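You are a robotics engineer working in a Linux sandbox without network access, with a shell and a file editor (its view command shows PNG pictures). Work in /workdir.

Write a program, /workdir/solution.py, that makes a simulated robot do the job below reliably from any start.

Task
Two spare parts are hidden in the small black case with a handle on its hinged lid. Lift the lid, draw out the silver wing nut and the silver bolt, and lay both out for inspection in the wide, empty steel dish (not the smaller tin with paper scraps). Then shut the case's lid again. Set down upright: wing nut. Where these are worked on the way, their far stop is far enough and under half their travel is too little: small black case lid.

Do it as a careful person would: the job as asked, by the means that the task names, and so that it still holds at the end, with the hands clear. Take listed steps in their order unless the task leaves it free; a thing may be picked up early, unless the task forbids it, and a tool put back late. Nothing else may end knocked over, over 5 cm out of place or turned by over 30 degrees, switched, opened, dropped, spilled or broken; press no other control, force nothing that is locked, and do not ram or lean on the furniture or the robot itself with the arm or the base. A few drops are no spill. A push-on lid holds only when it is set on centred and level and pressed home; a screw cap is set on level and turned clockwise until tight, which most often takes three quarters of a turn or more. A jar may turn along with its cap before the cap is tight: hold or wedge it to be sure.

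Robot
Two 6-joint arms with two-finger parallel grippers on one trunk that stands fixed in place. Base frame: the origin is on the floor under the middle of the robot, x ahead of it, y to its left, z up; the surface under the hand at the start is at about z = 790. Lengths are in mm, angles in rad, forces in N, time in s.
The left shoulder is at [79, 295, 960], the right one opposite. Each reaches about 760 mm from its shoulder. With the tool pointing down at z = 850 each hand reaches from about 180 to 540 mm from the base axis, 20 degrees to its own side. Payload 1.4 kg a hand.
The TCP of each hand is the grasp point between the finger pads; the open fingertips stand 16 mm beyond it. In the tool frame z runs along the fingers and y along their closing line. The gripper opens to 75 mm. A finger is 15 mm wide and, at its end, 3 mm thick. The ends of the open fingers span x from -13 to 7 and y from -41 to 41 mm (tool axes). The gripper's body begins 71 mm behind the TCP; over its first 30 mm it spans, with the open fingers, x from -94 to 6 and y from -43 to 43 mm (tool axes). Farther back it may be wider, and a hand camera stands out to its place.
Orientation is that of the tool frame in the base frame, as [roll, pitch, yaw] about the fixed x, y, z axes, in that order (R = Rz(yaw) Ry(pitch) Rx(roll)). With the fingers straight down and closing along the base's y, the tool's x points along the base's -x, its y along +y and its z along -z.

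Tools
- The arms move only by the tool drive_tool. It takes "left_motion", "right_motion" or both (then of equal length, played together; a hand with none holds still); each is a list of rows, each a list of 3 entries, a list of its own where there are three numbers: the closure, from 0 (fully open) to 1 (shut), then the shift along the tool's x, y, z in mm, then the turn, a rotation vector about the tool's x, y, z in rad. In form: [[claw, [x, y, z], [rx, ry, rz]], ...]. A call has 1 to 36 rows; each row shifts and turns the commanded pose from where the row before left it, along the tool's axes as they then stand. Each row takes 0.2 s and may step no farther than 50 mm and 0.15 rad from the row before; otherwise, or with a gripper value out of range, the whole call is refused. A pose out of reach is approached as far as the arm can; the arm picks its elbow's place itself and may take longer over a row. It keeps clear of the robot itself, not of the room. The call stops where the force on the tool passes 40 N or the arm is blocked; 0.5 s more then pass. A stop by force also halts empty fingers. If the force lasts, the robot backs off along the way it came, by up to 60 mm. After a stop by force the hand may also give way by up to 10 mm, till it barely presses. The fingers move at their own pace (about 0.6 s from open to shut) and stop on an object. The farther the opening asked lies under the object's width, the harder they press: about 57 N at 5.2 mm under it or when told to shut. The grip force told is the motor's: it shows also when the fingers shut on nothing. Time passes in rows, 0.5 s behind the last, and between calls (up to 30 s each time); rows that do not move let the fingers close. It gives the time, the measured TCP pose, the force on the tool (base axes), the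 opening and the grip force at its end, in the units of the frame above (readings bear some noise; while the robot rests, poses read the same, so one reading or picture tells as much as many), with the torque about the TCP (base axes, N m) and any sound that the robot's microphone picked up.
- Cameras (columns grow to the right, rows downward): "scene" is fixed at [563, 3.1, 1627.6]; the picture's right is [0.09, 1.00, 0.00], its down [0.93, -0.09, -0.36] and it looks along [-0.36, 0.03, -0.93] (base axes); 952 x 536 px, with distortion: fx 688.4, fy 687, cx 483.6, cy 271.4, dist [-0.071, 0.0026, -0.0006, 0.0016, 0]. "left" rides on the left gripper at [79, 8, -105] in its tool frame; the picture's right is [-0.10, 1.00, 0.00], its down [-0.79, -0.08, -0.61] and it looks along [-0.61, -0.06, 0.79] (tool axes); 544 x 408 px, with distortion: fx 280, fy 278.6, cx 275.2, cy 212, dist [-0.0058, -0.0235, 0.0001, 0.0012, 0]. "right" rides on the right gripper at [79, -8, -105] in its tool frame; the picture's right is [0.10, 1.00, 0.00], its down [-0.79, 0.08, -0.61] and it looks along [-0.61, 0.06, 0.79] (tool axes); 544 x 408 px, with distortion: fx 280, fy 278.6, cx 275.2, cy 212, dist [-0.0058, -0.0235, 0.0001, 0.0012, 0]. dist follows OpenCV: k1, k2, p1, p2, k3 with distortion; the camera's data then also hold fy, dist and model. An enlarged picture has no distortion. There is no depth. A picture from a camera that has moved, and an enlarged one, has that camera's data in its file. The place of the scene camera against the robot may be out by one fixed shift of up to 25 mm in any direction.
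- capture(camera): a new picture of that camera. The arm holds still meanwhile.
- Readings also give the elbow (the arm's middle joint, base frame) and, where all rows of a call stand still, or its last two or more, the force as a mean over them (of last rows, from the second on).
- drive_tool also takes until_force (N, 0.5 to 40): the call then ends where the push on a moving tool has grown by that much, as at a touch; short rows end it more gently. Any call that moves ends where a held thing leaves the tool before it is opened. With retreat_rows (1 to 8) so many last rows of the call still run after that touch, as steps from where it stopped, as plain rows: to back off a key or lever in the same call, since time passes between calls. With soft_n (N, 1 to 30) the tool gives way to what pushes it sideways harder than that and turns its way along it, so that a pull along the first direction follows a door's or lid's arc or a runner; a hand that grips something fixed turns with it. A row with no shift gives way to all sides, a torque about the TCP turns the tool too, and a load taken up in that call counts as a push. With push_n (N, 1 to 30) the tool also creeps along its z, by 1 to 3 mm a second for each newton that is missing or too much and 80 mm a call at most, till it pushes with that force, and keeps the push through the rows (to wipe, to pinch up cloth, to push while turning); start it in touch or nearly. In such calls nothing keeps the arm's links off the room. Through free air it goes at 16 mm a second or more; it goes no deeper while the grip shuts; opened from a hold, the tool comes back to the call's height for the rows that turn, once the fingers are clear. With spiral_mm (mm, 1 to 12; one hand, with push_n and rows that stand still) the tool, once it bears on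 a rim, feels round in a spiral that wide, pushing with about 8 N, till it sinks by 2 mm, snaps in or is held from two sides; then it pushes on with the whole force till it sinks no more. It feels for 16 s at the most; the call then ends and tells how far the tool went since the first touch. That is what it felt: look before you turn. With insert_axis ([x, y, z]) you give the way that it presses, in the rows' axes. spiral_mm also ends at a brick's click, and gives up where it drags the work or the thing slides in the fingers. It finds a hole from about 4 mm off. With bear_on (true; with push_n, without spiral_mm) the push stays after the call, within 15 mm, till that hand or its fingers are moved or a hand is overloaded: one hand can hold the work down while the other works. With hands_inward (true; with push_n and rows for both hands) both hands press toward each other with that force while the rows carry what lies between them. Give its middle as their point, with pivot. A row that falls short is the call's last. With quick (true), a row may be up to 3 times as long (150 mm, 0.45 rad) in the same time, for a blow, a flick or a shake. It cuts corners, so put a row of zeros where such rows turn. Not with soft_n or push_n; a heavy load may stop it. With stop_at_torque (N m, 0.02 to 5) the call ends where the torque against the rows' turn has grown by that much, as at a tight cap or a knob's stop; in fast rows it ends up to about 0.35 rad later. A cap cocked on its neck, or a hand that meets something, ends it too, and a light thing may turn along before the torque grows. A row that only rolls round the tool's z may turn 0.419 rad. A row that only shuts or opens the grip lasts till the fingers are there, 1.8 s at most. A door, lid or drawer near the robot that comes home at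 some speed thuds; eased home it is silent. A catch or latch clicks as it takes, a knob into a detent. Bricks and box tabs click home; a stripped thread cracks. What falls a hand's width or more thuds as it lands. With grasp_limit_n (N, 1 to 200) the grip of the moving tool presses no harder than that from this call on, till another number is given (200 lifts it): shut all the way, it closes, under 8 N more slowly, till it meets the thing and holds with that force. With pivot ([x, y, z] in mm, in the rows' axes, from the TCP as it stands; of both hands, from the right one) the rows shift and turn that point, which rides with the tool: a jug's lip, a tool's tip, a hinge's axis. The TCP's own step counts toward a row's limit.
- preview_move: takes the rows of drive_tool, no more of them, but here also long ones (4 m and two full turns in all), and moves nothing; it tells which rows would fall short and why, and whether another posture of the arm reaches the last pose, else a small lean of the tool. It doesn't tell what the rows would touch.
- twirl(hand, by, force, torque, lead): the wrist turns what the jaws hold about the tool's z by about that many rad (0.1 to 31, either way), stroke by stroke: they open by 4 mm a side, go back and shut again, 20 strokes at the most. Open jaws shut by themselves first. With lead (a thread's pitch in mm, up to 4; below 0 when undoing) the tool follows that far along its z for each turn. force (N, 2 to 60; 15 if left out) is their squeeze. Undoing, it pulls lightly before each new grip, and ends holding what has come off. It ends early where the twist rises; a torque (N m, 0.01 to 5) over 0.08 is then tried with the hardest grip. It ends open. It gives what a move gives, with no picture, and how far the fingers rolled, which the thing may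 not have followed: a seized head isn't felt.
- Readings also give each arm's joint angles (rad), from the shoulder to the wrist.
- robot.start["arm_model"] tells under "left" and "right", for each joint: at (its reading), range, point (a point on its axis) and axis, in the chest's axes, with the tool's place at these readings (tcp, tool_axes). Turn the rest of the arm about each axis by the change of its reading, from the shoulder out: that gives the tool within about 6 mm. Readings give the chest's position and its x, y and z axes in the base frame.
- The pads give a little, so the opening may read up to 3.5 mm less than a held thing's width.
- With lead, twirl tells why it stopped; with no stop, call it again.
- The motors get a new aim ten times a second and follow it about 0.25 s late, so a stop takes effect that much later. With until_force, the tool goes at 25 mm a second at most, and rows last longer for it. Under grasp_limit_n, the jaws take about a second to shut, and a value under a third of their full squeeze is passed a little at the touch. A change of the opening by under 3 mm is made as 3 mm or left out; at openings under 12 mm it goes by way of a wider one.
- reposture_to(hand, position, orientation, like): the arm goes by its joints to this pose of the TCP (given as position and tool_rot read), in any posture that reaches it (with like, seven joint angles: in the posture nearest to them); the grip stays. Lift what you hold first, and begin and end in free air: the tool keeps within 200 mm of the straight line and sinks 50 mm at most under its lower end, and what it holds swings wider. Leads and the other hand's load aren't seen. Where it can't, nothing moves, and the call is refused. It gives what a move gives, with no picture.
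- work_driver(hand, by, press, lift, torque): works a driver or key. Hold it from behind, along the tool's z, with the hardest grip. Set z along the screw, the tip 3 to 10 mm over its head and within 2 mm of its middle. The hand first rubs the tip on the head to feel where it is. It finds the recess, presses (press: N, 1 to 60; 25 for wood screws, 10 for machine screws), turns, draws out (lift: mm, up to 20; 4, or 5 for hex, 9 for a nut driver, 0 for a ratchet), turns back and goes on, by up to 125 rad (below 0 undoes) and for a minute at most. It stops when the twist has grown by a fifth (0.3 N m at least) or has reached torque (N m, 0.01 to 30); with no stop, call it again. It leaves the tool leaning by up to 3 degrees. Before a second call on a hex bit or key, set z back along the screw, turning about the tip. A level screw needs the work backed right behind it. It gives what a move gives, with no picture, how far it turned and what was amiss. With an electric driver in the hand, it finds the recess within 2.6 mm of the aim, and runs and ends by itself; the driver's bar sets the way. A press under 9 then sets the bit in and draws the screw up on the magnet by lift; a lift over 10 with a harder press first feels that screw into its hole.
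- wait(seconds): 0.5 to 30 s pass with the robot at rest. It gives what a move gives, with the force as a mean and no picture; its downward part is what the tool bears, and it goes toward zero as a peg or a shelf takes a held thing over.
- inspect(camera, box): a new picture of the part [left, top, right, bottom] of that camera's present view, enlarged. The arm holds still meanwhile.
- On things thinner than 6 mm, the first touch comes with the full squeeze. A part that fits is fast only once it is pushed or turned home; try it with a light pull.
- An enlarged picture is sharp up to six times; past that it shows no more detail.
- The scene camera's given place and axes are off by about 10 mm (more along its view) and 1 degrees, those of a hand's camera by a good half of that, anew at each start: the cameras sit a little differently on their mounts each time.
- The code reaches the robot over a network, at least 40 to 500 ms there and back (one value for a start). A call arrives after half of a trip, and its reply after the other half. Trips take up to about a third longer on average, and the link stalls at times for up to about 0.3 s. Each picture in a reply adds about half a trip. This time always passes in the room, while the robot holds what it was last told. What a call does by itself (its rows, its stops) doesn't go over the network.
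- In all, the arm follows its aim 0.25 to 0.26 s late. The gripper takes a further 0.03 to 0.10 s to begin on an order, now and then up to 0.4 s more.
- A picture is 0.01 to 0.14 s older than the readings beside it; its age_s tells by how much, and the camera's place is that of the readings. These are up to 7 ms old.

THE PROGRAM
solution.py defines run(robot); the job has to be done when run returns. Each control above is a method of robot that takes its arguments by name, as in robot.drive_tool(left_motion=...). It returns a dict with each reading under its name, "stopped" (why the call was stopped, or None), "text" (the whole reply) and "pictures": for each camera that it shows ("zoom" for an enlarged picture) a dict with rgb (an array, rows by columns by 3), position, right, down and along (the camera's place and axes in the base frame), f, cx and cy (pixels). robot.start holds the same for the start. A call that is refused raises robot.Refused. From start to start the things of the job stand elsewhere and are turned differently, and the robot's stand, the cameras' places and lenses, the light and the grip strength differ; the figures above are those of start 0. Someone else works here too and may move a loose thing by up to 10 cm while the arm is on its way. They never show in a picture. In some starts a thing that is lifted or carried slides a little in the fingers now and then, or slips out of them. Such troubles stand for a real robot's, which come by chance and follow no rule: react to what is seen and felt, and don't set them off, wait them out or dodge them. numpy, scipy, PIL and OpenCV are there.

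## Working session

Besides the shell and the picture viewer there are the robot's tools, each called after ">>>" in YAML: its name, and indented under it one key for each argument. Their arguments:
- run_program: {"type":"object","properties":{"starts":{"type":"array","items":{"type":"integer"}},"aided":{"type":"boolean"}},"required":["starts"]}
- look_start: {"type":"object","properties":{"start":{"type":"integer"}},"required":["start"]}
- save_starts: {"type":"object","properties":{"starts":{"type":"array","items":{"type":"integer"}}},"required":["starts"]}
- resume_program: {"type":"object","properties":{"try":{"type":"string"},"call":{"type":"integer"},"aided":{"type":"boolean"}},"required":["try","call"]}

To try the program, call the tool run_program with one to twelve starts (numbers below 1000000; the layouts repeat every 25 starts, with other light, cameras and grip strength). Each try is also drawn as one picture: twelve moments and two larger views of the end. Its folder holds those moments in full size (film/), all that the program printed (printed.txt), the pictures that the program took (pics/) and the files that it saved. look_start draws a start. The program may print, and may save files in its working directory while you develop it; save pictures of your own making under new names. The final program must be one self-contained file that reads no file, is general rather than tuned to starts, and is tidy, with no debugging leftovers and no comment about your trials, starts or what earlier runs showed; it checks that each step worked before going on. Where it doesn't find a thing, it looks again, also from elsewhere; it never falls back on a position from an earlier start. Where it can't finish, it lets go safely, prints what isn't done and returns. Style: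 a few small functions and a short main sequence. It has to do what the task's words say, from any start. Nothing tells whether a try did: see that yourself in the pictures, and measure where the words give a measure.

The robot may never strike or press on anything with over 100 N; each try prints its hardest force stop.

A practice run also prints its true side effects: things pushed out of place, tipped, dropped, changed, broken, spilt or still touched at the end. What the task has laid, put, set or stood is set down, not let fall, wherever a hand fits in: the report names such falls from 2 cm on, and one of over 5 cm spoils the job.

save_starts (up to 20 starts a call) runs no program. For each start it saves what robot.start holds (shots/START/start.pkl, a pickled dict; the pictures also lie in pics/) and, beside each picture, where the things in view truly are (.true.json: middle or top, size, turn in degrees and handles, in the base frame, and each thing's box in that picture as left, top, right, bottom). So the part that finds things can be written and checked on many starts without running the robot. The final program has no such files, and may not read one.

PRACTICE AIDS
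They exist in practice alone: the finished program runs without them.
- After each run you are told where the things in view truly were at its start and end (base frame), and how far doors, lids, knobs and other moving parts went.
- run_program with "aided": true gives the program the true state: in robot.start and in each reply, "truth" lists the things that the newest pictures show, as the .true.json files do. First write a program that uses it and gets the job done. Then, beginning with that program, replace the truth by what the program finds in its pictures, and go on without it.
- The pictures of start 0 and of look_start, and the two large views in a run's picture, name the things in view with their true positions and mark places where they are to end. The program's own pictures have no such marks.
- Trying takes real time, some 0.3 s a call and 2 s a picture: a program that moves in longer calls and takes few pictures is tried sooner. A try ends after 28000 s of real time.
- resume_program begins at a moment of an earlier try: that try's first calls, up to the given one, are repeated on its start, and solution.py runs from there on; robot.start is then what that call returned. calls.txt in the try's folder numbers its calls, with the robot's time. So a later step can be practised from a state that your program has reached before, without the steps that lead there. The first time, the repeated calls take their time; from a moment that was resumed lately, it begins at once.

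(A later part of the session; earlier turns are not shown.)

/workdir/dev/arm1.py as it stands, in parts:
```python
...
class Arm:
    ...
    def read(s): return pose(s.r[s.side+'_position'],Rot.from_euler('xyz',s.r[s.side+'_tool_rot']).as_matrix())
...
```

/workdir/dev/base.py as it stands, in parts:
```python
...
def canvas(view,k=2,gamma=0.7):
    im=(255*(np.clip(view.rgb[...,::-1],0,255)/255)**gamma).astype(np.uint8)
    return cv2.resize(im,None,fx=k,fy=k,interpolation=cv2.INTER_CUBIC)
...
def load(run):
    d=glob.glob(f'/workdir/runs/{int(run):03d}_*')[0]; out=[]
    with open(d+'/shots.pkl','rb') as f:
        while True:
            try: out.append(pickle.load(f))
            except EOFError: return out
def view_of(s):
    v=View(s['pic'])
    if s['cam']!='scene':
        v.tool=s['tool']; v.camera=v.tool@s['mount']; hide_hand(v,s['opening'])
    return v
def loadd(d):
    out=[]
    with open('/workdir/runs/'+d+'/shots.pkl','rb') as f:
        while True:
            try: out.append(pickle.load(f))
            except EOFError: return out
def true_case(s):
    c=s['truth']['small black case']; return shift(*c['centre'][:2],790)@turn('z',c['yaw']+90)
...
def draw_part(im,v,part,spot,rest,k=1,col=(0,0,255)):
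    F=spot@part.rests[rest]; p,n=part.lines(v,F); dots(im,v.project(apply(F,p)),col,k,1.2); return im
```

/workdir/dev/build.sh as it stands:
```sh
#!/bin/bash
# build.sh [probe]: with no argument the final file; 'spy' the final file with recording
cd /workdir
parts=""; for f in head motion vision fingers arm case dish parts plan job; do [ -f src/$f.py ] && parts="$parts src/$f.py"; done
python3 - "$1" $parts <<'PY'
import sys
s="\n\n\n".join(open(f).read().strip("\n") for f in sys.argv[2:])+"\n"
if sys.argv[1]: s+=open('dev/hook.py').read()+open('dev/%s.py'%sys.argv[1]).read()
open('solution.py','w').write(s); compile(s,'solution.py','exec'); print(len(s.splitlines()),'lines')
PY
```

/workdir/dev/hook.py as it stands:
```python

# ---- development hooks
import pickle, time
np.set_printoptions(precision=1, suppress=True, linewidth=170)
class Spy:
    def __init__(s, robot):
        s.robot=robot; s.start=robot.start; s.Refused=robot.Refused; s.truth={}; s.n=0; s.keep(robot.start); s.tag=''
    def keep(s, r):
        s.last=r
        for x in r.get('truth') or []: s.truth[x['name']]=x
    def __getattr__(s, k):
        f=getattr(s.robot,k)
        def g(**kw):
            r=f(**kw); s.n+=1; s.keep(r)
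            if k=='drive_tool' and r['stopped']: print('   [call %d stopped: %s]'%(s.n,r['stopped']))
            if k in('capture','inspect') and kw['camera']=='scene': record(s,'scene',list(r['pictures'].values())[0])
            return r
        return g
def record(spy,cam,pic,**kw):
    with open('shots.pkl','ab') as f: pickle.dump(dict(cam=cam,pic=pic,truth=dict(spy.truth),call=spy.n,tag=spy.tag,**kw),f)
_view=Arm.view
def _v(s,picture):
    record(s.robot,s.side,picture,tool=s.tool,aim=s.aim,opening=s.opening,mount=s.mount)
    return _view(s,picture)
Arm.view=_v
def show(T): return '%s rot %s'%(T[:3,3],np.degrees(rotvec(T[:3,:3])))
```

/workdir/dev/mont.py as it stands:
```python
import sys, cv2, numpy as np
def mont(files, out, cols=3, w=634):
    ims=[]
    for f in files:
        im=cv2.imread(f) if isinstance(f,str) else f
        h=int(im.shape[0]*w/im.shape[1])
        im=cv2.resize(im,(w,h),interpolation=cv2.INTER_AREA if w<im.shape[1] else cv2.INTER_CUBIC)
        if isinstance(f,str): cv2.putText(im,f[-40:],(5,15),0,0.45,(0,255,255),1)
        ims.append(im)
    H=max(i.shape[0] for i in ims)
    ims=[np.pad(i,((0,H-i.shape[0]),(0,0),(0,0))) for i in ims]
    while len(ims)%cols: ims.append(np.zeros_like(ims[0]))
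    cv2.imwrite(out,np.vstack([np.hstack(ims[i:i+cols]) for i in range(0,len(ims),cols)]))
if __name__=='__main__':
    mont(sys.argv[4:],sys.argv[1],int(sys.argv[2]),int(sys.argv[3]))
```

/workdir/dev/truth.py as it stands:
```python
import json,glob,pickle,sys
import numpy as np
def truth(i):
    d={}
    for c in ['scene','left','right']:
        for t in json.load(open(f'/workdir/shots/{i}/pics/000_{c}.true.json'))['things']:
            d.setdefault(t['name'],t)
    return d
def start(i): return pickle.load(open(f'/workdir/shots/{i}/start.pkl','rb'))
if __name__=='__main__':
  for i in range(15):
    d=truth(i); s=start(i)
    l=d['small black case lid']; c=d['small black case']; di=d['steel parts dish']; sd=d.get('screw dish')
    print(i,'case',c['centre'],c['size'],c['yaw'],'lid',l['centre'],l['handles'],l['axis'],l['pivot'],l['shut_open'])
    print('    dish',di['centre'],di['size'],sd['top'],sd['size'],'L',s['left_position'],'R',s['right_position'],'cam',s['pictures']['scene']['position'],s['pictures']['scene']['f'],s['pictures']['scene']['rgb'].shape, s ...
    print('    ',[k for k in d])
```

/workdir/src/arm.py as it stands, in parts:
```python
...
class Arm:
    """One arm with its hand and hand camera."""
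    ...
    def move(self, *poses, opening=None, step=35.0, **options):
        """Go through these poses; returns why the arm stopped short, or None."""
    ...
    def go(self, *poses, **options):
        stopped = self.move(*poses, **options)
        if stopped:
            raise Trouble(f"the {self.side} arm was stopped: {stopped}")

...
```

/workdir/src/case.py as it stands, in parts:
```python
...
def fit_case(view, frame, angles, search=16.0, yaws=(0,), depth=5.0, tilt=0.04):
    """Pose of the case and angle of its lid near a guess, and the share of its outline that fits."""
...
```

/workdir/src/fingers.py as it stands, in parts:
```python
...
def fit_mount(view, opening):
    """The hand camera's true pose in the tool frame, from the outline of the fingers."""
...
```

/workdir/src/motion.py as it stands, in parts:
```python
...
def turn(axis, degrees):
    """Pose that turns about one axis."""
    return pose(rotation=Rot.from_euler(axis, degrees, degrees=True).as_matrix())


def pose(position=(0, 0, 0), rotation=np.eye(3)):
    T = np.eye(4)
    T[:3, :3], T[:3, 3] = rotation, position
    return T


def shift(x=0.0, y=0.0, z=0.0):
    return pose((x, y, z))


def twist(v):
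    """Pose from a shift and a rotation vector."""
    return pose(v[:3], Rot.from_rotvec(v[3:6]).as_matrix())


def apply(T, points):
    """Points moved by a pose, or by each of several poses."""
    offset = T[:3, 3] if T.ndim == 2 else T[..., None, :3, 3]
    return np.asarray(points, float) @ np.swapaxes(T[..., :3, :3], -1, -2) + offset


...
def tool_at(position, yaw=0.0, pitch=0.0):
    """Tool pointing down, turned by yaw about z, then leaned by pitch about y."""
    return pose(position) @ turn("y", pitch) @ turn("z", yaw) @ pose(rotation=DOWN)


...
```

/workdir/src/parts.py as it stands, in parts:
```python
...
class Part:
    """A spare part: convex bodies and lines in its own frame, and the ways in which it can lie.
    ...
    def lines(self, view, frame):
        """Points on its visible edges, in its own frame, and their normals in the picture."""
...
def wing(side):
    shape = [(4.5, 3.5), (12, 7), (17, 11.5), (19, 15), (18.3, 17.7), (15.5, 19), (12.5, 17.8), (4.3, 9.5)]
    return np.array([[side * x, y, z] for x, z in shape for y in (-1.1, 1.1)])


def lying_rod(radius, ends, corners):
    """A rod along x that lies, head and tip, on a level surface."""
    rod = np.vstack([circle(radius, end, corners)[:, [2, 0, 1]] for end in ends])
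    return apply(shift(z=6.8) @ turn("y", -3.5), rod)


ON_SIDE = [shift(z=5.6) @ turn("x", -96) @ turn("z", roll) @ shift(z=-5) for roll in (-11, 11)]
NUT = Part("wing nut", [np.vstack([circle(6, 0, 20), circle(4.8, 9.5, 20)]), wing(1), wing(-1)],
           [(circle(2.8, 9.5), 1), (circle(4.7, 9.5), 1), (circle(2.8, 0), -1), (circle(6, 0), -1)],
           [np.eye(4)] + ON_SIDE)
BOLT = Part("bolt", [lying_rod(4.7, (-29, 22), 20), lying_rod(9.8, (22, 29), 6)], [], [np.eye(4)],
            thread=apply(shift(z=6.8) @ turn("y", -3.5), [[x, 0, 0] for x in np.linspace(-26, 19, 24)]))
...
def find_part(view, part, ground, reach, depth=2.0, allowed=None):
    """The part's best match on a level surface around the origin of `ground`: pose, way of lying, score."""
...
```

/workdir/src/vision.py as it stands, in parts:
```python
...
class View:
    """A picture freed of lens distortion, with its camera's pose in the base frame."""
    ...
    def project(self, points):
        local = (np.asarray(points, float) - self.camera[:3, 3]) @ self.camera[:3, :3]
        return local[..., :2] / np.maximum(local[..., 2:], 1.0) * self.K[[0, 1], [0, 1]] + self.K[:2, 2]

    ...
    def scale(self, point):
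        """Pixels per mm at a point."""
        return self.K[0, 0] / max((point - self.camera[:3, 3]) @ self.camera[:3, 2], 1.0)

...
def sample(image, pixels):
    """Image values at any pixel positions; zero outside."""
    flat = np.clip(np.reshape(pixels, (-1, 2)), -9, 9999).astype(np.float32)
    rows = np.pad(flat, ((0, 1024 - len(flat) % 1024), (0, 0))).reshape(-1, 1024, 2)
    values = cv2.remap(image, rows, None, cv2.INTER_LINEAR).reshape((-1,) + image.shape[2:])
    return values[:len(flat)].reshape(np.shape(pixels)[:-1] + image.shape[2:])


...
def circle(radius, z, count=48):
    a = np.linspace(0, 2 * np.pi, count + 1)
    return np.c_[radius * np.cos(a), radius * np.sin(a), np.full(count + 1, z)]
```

View /workdir/dev/m.png

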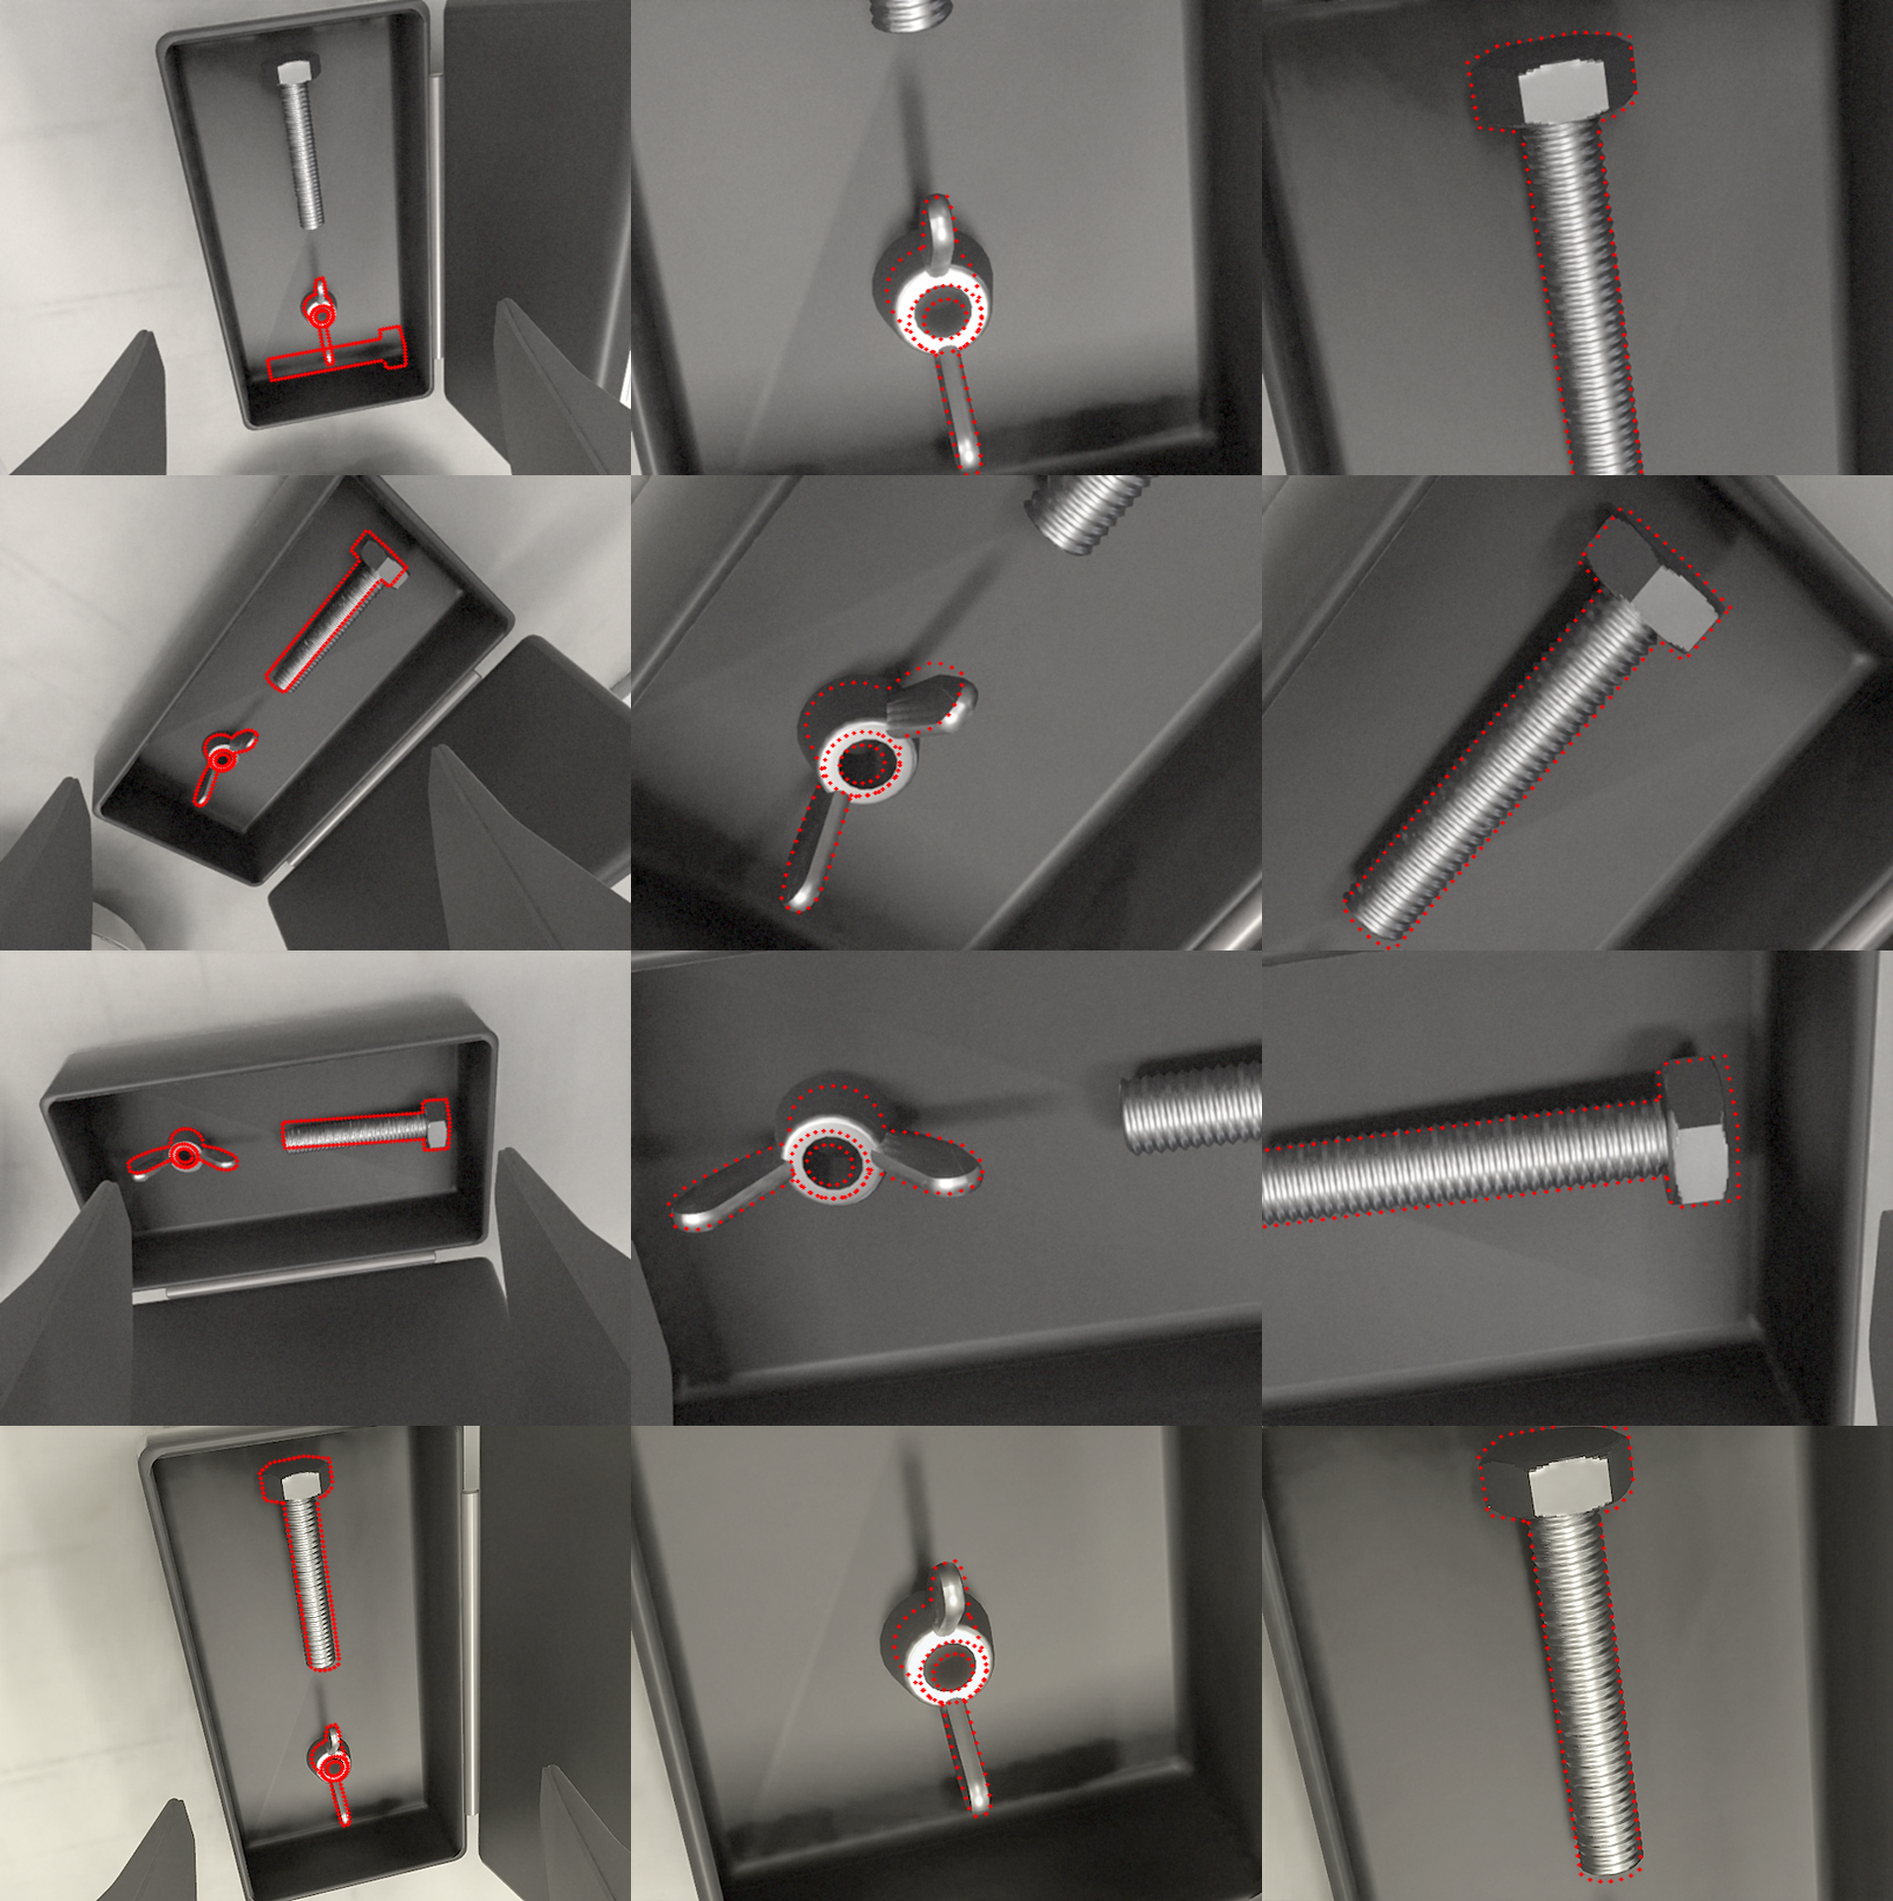

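```bash
cd /workdir/dev; cat > fitnut.py <<'EOF'
from base import *
from scipy.optimize import minimize
S=pickle.load(open('../runs/007_start0/shots.pkl','rb'))
v=View(S[0]['pic']); v.tool=S[0]['tool']; M,sh=fit_mount(v,75)
for s in S: s['mount']=M
def nut(g):
    r0,r1,h,rh,t=g[:5]; shape=np.r_[[[r0-1.5,g[5]]],g[6:].reshape(-1,2),[[r1-.7,h]]]
    w=lambda sd: np.array([[sd*x,y,z] for x,z in shape for y in(-t,t)])
    return Part('n',[np.vstack([circle(r0,0,20),circle(r1,h,20)]),w(1),w(-1)],[(circle(rh,h),1),(circle(r1-.1,h),1)],[np.eye(4)])
g=np.array([7.5,6,9.5,3.5,1.3,3.5,12,7,17,11.5,19,15,18.3,17.7,15.5,19,12.5,17.8]); g0=g.copy()
V=[]
for L,i in ((S,20),(S,28),(S,32),(loadd('009_start6'),10)):
    C,a,sh=fit_case(view_of(L[i]),true_case(L[i]),[100]); v=view_of(L[i+2]); spot,_,sc=find_part(v,nut(g),C@shift(y=-35,z=4),(6,6)); mm=v.scale(spot[:3,3])
    gy,gx=np.gradient(cv2.GaussianBlur(np.log(v.grey+20),(0,0),.3*mm)); V.append([v,spot,np.dstack([gx,gy]).astype(np.float32)*mm])
def sc(part,v,F,G):
    p,n=part.lines(v,F); return np.sqrt(np.abs((sample(G,v.project(apply(F,p)))*n).sum(1))+.01).mean()
rng=np.random.default_rng(0)
for it in range(5):
    P=nut(g)
    for q in V:
        r=minimize(lambda x:-sc(P,q[0],q[1]@twist([*x[:3],0,0,x[3]/20]),q[2])+.002*x[2]**2,np.zeros(4),method='Nelder-Mead',options=dict(initial_simplex=np.r_[np.zeros((1,4)),np.eye(4)*.6],maxfev=80)); q[1]=q[1]@twist([*r.x[:3],0,0,r.x[3]/20])
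    f=lambda g:(lambda P:sum(sc(P,*q) for q in V))(nut(g))-.002*((g-g0)**2).sum()
    best=f(g)
    for k in range(len(g)):
        for d in(.6,-.6,.25,-.25):
            h=g.copy(); h[k]+=d; s=f(h)
            if s>best: best,g=s,h
    print(best,g)
mont([draw_part(canvas(v,2,.6),v,nut(g),F,0,2) for v,F,G in V],'m.png',2,900)
EOF
python3 fitnut.py
```

```text
3.4580739882690428 [ 7.5   6.    9.5   3.75  1.3   3.5  12.25  7.   16.65 11.5  18.15 15.85 18.3  17.95 15.5  19.   12.5  17.8 ]
3.480120781646738 [ 7.5   6.    9.5   3.75  1.3   3.5  12.25  7.   16.4  11.25 18.15 15.6  18.3  17.95 15.5  19.   12.5  17.8 ]
3.480739162014722 [ 7.5   6.    9.5   3.75  1.3   3.5  12.25  7.   16.4  11.25 18.15 15.6  18.3  17.95 15.5  19.   12.5  17.8 ]
3.481312992378165 [ 7.5   6.    9.5   3.75  1.3   3.5  12.25  7.   16.4  11.25 18.15 15.6  18.3  17.95 15.5  19.   12.5  17.8 ]
3.481319977543428 [ 7.5   6.    9.5   3.75  1.3   3.5  12.25  7.   16.4  11.25 18.15 15.6  18.3  17.95 15.5  19.   12.5  17.8 ]
```

View /workdir/dev/m.png

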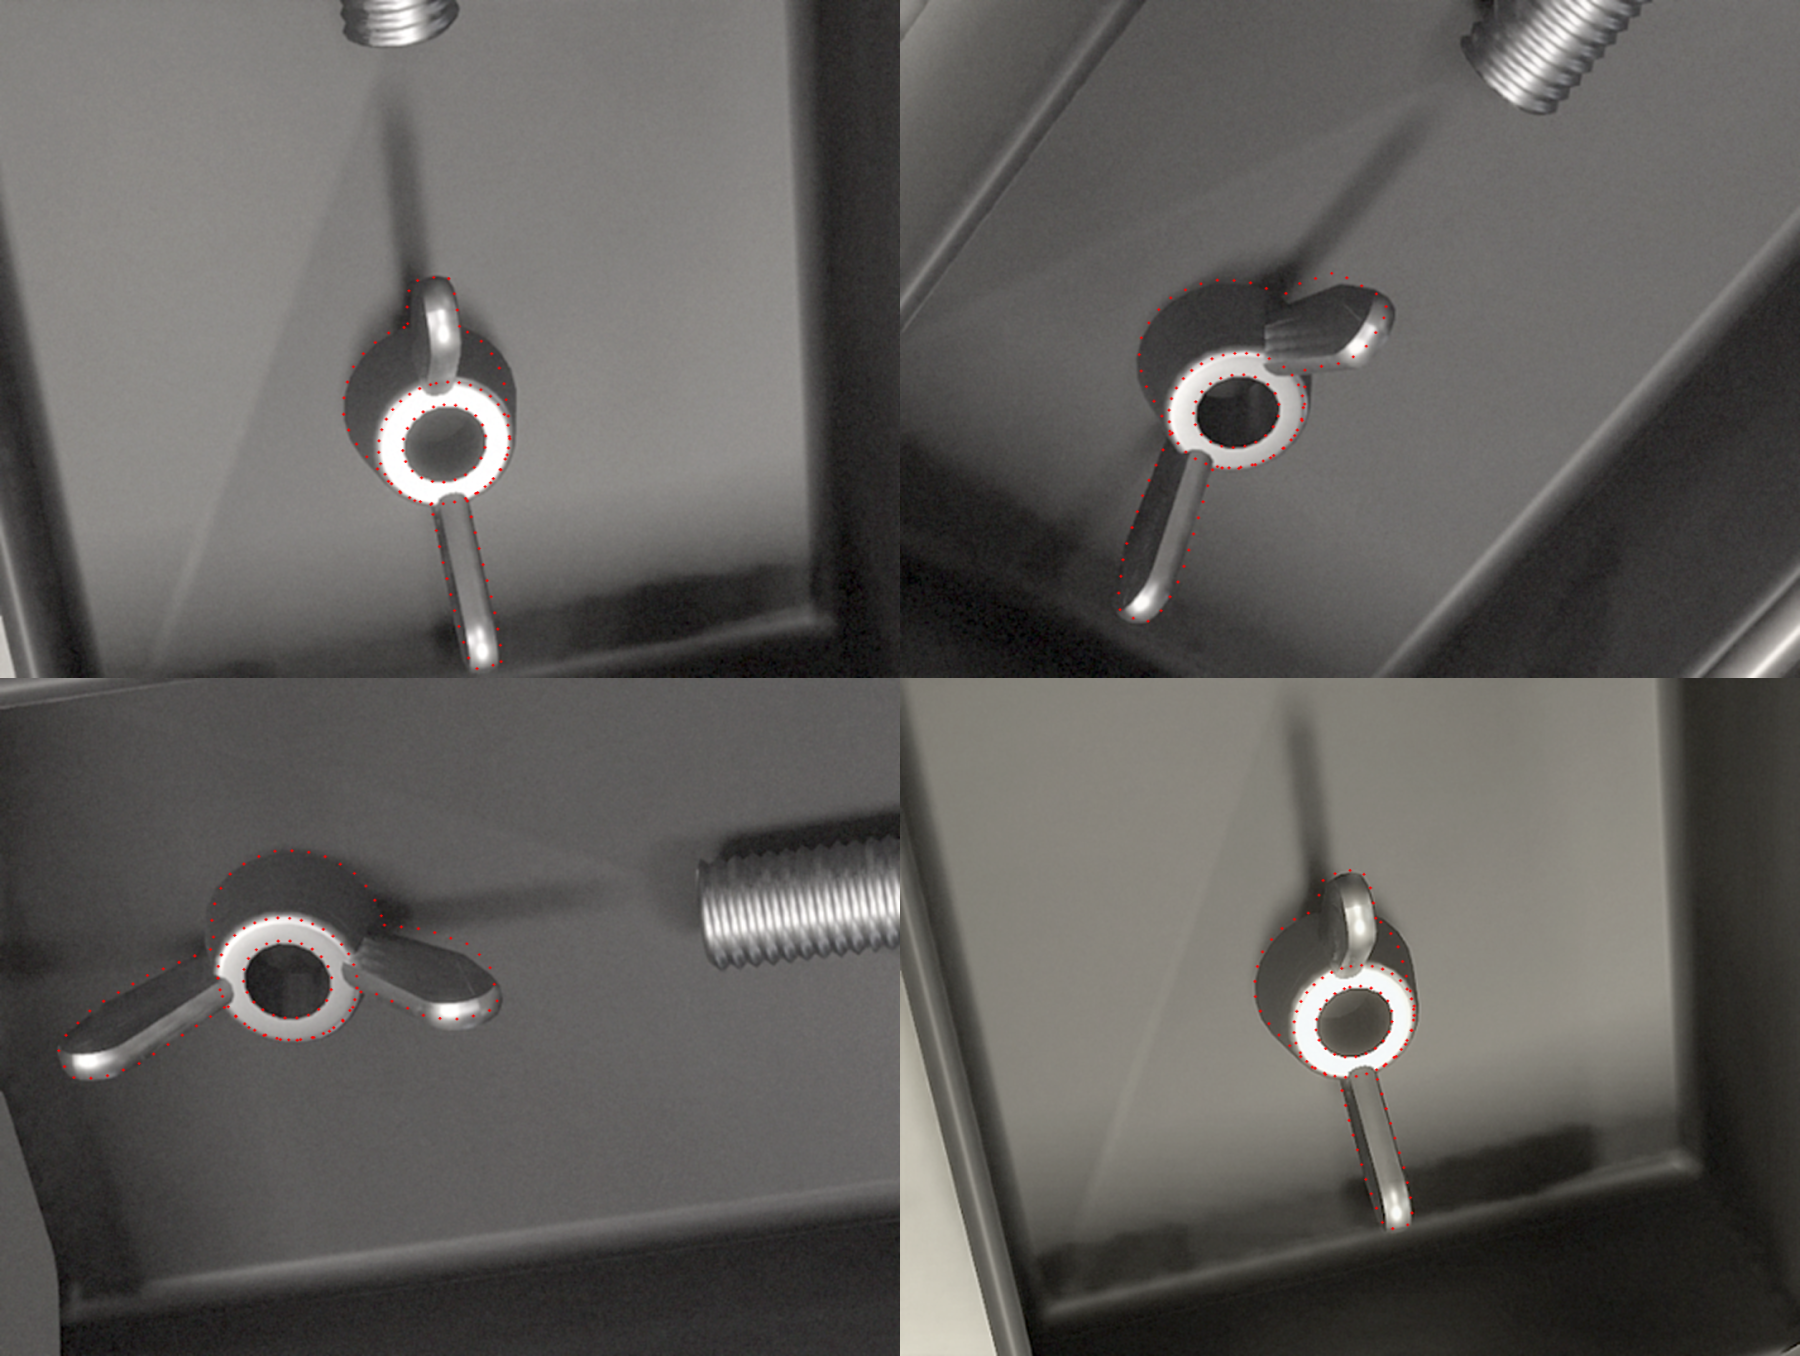

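```bash
cd /workdir && python3 - <<'EOF'
s=open('src/parts.py').read()
s=s.replace("shape = [(4.5, 3.5), (12, 7), (17, 11.5), (19, 15), (18.3, 17.7), (15.5, 19), (12.5, 17.8), (4.3, 9.5)]","shape = [(6, 4.5), (13, 9), (17, 13), (18.4, 15.8), (18, 18), (15.5, 19), (12.5, 17.6), (5.3, 9.5)]")
s=s.replace("for y in (-1.1, 1.1)","for y in (-1.3, 1.3)")
s=s.replace("circle(6, 0, 20), circle(4.8, 9.5, 20)","circle(7.5, 0, 20), circle(6, 9.5, 20)")
s=s.replace("[(circle(2.8, 9.5), 1), (circle(4.7, 9.5), 1), (circle(2.8, 0), -1), (circle(6, 0), -1)]","[(circle(3.7, 9.5), 1), (circle(5.9, 9.5), 1), (circle(3.7, 0), -1), (circle(7.4, 0), -1)]")
s=s.replace("(-29, 22), 20), lying_rod(9.8, (22, 29), 6)","(-28.4, 21.6), 20), lying_rod(9.6, (21.6, 28.2), 6)")
open('src/parts.py','w').write(s)
EOF
cat > dev/p2.py <<'EOF'
def run(robot):
    robot=Spy(robot); T=robot.truth
    L,R=Arm(robot,'left'),Arm(robot,'right')
    R.go(tool_at((200,-450,990)))
    def log(t): print(t,'aim %.1f read'%L.aim[2,3],L.tool[:3,3],'F',L.force,'t',robot.last['clock'])
    for pos,yaw,lean in (((330,0),-45,15),((330,260),0,15),((480,-10),-35,25)):
        def at(z): return shift(*pos,z)@turn('z',yaw)@tool_at((0,0,0),0,-lean)@shift(-6.5,0,-16)
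        L.go(pose(np.r_[pos,920],at(0)[:3,:3]),opening=30); L.go(at(840)); log('hover')
        L.go(at(815)); log('down')
        for z in range(811,770,-4): L.go(at(z)); log('step')
        for z in range(779,805,4): L.go(at(z)); log('up')
        L.go(at(840)); L.go(at(815)); log('down')
        print(L.move(at(775),until_force=5,step=5)); log('until5')
        L.go(shift(z=2)@L.aim); log('up2')
        L.go(at(840)); log('hover'); L.go(at(815)); log('down')
        print(L.move(*[L.aim]*8,push_n=3)); log('push3'); print(robot.last['text'][:300])
        L.aim=L.tool
        L.go(at(840)); log('hover'); L.go(pose(np.r_[pos,920],at(0)[:3,:3]))
EOF
dev/build.sh p2
```

```text
665 lines
```

>>> run_program:
  starts: [13]
  aided: true

```text
start 13: the program ran to its end; ended at 90 s after 91 calls; force stops 0; side effects: none; picture: runs/010_start13/film.png
truly, at the start (base frame, mm): small black case lid middle [401.0, 150.0, 835.0], turned to -0.0 degrees (shut 0.0, open 100.0); screw dish top [400.0, -163.0, 804.0], turned -38.0 degrees; small black case middle [400.0, 150.0, 808.0], turned -90.0 degrees; steel parts dish middle [400.0, -163.0, 811.0], turned -38.0 degrees; short white plate middle [565.0, 380.0, 795.0], turned 1.0 degrees; batch card middle [565.0, 90.0, 791.0], turned -87.0 degrees; liner paper wad middle [560.0, -191.0, 801.0]; scrap tin middle [580.0, -200.0, 820.0], turned -90.0 degrees; liner paper wad middle [578.0, -220.0, 803.0]; liner paper wad middle [599.0, -193.0, 799.0]; rubber stamp middle [710.0, 130.0, 829.0], turned -90.0 degrees
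truly, at the end (base frame, mm): small black case lid middle [401.0, 150.0, 835.0], turned to -0.0 degrees (shut 0.0, open 100.0); screw dish top [400.0, -163.0, 804.0], turned -38.0 degrees; batch card middle [565.0, 90.0, 791.0], turned -87.0 degrees; small black case middle [400.0, 150.0, 808.0], turned -90.0 degrees; steel parts dish middle [400.0, -163.0, 811.0], turned -38.0 degrees; liner paper wad middle [560.0, -191.0, 801.0]; ink pad middle [710.0, 30.0, 798.0], turned -90.0 degrees; scrap tin middle [580.0, -200.0, 820.0], turned -90.0 degrees; liner paper wad middle [599.0, -193.0, 799.0]; liner paper wad middle [578.0, -220.0, 803.0]; rubber stamp middle [710.0, 130.0, 829.0], turned -90.0 degrees; hex key middle [750.0, -90.0, 792.0], turned -20.0 degrees; tampon bundle middle [764.0, 234.0, 849.0], turned 50.0 degrees; copper lid middle [790.0, 240.0, 928.0], turned -78.0 degrees; stop button middle [875.0, 25.0, 871.0], slid to -0.0 (shut 0.0, open 5.0); jog button middle [875.0, -45.0, 871.0], slid to -0.0 (shut 0.0, open 5.0)
truly, parts that move: small black case lid turns from 0 (shut) to 100 (open) degrees: -0 at the start, -0 to -0 on the way, -0 at the end; stop button slides from 0 (shut) to 5 (open) mm: -0 at the start, -0 to -0 on the way, -0 at the end; jog button slides from 0 (shut) to 5 (open) mm: -0 at the start, -0 to -0 on the way, -0 at the end
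13, 0.143]
left
hover aim 857.1 read [327.6 260.1 851.2] F [ 2.5  0.6 -2.7] t 60.1
hover aim 857.2 read [480.3 -10.6 863. ] F [-0.7 -0.3  2.5] t 64.5
down aim 832.2 read [480.2 -10.3 837.6] F [ 1.  -0.8  1.7] t 65.2
step aim 828.2 read [480.4 -10.2 834.8] F [0.7 0.5 1.2] t 66.0
step aim 824.2 read [480.7 -10.3 832. ] F [ 1.7 -1.9  2.5] t 66.8
step aim 820.2 read [479.4 -10.  826.4] F [ 2.7 -3.2  2.5] t 67.6
step aim 816.2 read [479.5 -10.1 822.7] F [-0.4  0.3  2. ] t 68.4
step aim 812.2 read [480.1  -9.9 820. ] F [-1.2  1.6  1.4] t 69.2
step aim 808.2 read [480.3 -10.4 814.4] F [-1.2  0.7  1.9] t 70.0
step aim 804.2 read [480.6 -10.8 812.3] F [-0.5  2.1  3. ] t 70.8
step aim 800.2 read [480.7 -10.9 812. ] F [ 1.  -0.7  4. ] t 71.6
step aim 796.2 read [480.5 -11.1 811.6] F [ 0.7 -0.7  7.3] t 72.4
step aim 792.2 read [480.7 -11.  811.4] F [ 2.4 -1.5  7.8] t 73.2
step aim 788.2 read [480.6 -11.1 811.1] F [-1.1  0.2  9. ] t 74.0
up aim 796.2 read [481.  -10.4 811.9] F [ 1.8 -1.2  5. ] t 74.8
up aim 800.2 read [480.6 -10.7 812. ] F [ 2.2 -1.   5.4] t 75.5
up aim 804.2 read [480.6 -10.7 812.2] F [ 0.8 -0.5  2.9] t 76.3
up aim 808.2 read [480.7 -10.7 812.3] F [0.5 0.4 1.7] t 77.3
up aim 812.2 read [480.7 -10.6 812.7] F [ 0.4 -0.3  0. ] t 78.0
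up aim 816.2 read [480.  -10.  812.9] F [-3.8  2.3 -0.4] t 78.8
up aim 820.2 read [476.4  -7.8 813.3] F [-1.9  1.9 -0.6] t 79.6
down aim 832.2 read [480.9 -10.6 834.7] F [ 2.8 -1.5  1.6] t 81.4
   [call 85 stopped: stopped in row 7 (left hand): the force on the tool changed by as much as was asked; the commanded pose now lies on the row's line, as far along as the tool got]
stopped in row 7 (left hand): the force on the tool changed by as much as was asked; the commanded pose now lies on the row's line, as far along as the tool got
until5 aim 812.7 read [479.7 -10.1 812.7] F [-3.6  3.2  0.3] t 83.5
up2 aim 814.7 read [478.8  -9.4 812.8] F [-3.3  2.1 -1. ] t 84.3
hover aim 857.2 read [476.   -6.5 844.8] F [ 0.2 -0.6 -2.4] t 85.3
down aim 832.2 read [480.7 -11.1 838.1] F [ 2.  -1.7  1.7] t 86.1
None
push3 aim 832.2 read [484.2 -13.9 813.5] F [-6.5  5.4  1.2] t 88.3
clock: 88.3
left_position: [484.2, -13.9, 813.5]
left_tool_rot: [-3.138, 0.424, 2.532]
left_force: [-6.5, 5.4, 1.2]
left_mean force: [-6.59, 4.85, 1.19]
left_moment: [0.0, 0.02, 0.02]
left_opening: 30.2
left_gripper_force: 0.0
left_joint angles: [0.637, 0.902, 0.0, 1.201, 0.613, 1.578, 0.024]
left_e
hover aim 857.2 read [478.1  -8.8 845. ] F [ 0.4  0.1 -1.8] t 89.3
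```

```bash
cd /workdir && cut -c1-130 runs/010_start13/printed.txt | grep -v '^\(left\|right\|chest\|clock\)' | head -70; grep -n "joints allow" -r runs/010_start13/printed.txt | head -2
```

```text
hover aim 857.1 read [333.6  -4.  861.8] F [-0.6 -1.3  2.2] t 6.2
down aim 832.1 read [332.3  -2.9 837.1] F [ 1.1 -0.6  1.6] t 6.9
step aim 828.1 read [332.2  -3.3 834.6] F [-0.1  0.1  2.2] t 7.7
step aim 824.1 read [332.1  -3.5 830.2] F [-0.5  1.   2.2] t 8.5
step aim 820.1 read [332.4  -3.1 824.9] F [-0.3  1.1  1.8] t 9.3
step aim 816.1 read [332.5  -3.7 822. ] F [ 2.4 -2.6  1.7] t 10.1
step aim 812.1 read [332.5  -3.4 816.9] F [ 2.3 -2.6  1.1] t 10.9
step aim 808.1 read [333.3  -3.9 813.6] F [0.1 0.7 1. ] t 11.7
step aim 804.1 read [333.2  -3.6 810.2] F [ 0.7 -0.5  2.4] t 12.5
step aim 800.1 read [333.4  -3.5 810. ] F [-0.6 -0.2  4.4] t 13.3
step aim 796.1 read [333.   -3.9 809.8] F [ 1.5 -0.1  6.7] t 14.1
step aim 792.1 read [333.1  -3.6 809.6] F [ 0.3 -0.9  8.5] t 14.9
step aim 788.1 read [333.2  -3.6 809.2] F [-0.9  2.3 10.8] t 15.6
up aim 796.1 read [332.9  -3.8 809.8] F [-0.8  1.   7.8] t 16.4
up aim 800.1 read [333.2  -3.5 810.3] F [ 0.7 -0.5  4.7] t 17.2
up aim 804.1 read [333.8  -3.1 810.6] F [-2.   1.9  1.5] t 18.0
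up aim 808.1 read [333.2  -3.8 810.7] F [-1.7  1.6  0.8] t 18.8
up aim 812.1 read [332.3  -3.6 810.9] F [0.5 0.  0.2] t 19.6
up aim 816.1 read [330.6  -1.5 811.2] F [ 0.3  0.4 -3.4] t 20.4
up aim 820.1 read [328.4   1.1 812.3] F [-0.3 -0.5 -1.9] t 21.2
down aim 832.1 read [332.9  -4.2 839.1] F [1.  0.5 2.6] t 23.0
   [call 25 stopped: stopped in row 8 (left hand): the force on the tool changed by as much as was asked; the commanded pose now l
stopped in row 8 (left hand): the force on the tool changed by as much as was asked; the commanded pose now lies on the row's line
until5 aim 810.7 read [332.1  -2.8 810.7] F [-0.9  0.5  0.2] t 25.2
up2 aim 812.7 read [331.3  -2.  811. ] F [ 0.8  0.1 -0.7] t 25.9
hover aim 857.1 read [328.7   2.3 850.7] F [ 1.3 -1.  -2. ] t 26.9
down aim 832.1 read [332.5  -1.5 839.2] F [-1.3  0.3  2.2] t 27.7
None
push3 aim 832.1 read [334.4  -3.6 813.2] F [-2.2  1.1  1.8] t 29.9
hover aim 857.1 read [330.1   1.8 846.8] F [ 4.7 -4.1 -1. ] t 31.0
hover aim 857.1 read [334.6 262.3 858.9] F [ 0.3 -0.8  2.7] t 35.3
down aim 832.1 read [334.2 262.8 833.4] F [-0.5 -0.6  2.8] t 36.0
step aim 828.1 read [334.7 262.5 830.1] F [ 0.8 -1.2  2.6] t 36.9
step aim 824.1 read [333.8 262.2 826.2] F [-1.3 -0.3  2.1] t 37.6
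step aim 820.1 read [334.6 262.2 822.7] F [ 0.4 -0.7  2.7] t 38.4
step aim 816.1 read [335.1 262.2 817.6] F [ 0.2 -0.6  1.9] t 39.2
step aim 812.1 read [335.  262.6 813.4] F [-0.7  0.7  1.9] t 40.0
step aim 808.1 read [335.3 262.2 809.6] F [-2.   0.4  2.1] t 40.8
step aim 804.1 read [335.6 261.4 808.6] F [-1.2  0.9  8. ] t 41.6
step aim 800.1 read [335.7 261.7 808.2] F [-1.7 -0.3  9.9] t 42.4
step aim 796.1 read [335.9 261.6 807.9] F [-1.1  0.1 11.7] t 43.2
step aim 792.1 read [335.9 261.8 807.4] F [-6.2  1.  16.7] t 44.0
step aim 788.1 read [335.7 261.8 807.1] F [-3.9  0.9 20.9] t 44.8
up aim 796.1 read [335.7 261.8 807.8] F [-3.   0.3 14. ] t 45.6
up aim 800.1 read [335.8 262.  808. ] F [-3.2  0.1 11.2] t 46.4
up aim 804.1 read [335.7 262.  808.2] F [-1.   0.2  6. ] t 47.2
up aim 808.1 read [335.6 261.7 808.6] F [-1.4  0.9  0.8] t 48.0
up aim 812.1 read [335.9 261.7 809. ] F [ 0.2 -0.1 -0.1] t 48.8
up aim 816.1 read [330.4 262.1 810.2] F [ 1.   0.  -2.9] t 49.6
up aim 820.1 read [329.3 262.8 814.1] F [ 0.1  0.5 -2.4] t 50.4
down aim 832.1 read [336.7 261.1 835.5] F [ 0.  -0.1  2.3] t 52.2
   [call 55 stopped: stopped in row 7 (left hand): the force on the tool changed by as much as was asked; the commanded pose now l
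stopped in row 7 (left hand): the force on the tool changed by as much as was asked; the commanded pose now lies on the row's line
until5 aim 808.9 read [333.7 261.9 808.9] F [0.6 0.3 0.9] t 54.3
up2 aim 810.9 read [332.9 261.5 809.2] F [ 3.4  0.5 -1.5] t 55.1
hover aim 857.1 read [328.6 261.4 853.6] F [ 0.2  0.  -2.9] t 56.1
down aim 832.1 read [334.2 260.  834.7] F [0.2 0.2 1.5] t 56.9
None
push3 aim 832.1 read [335.8 260.2 821.5] F [-0.2 -0.1  2. ] t 59.1
hover aim 857.1 read [327.6 260.1 851.2] F [ 2.5  0.6 -2.7] t 60.1
hover aim 857.2 read [480.3 -10.6 863. ] F [-0.7 -0.3  2.5] t 64.5
down aim 832.2 read [480.2 -10.3 837.6] F [ 1.  -0.8  1.7] t 65.2
step aim 828.2 read [480.4 -10.2 834.8] F [0.7 0.5 1.2] t 66.0
step aim 824.2 read [480.7 -10.3 832. ] F [ 1.7 -1.9  2.5] t 66.8
step aim 820.2 read [479.4 -10.  826.4] F [ 2.7 -3.2  2.5] t 67.6
step aim 816.2 read [479.5 -10.1 822.7] F [-0.4  0.3  2. ] t 68.4
step aim 812.2 read [480.1  -9.9 820. ] F [-1.2  1.6  1.4] t 69.2
step aim 808.2 read [480.3 -10.4 814.4] F [-1.2  0.7  1.9] t 70.0
step aim 804.2 read [480.6 -10.8 812.3] F [-0.5  2.1  3. ] t 70.8
step aim 800.2 read [480.7 -10.9 812. ] F [ 1.  -0.7  4. ] t 71.6
```

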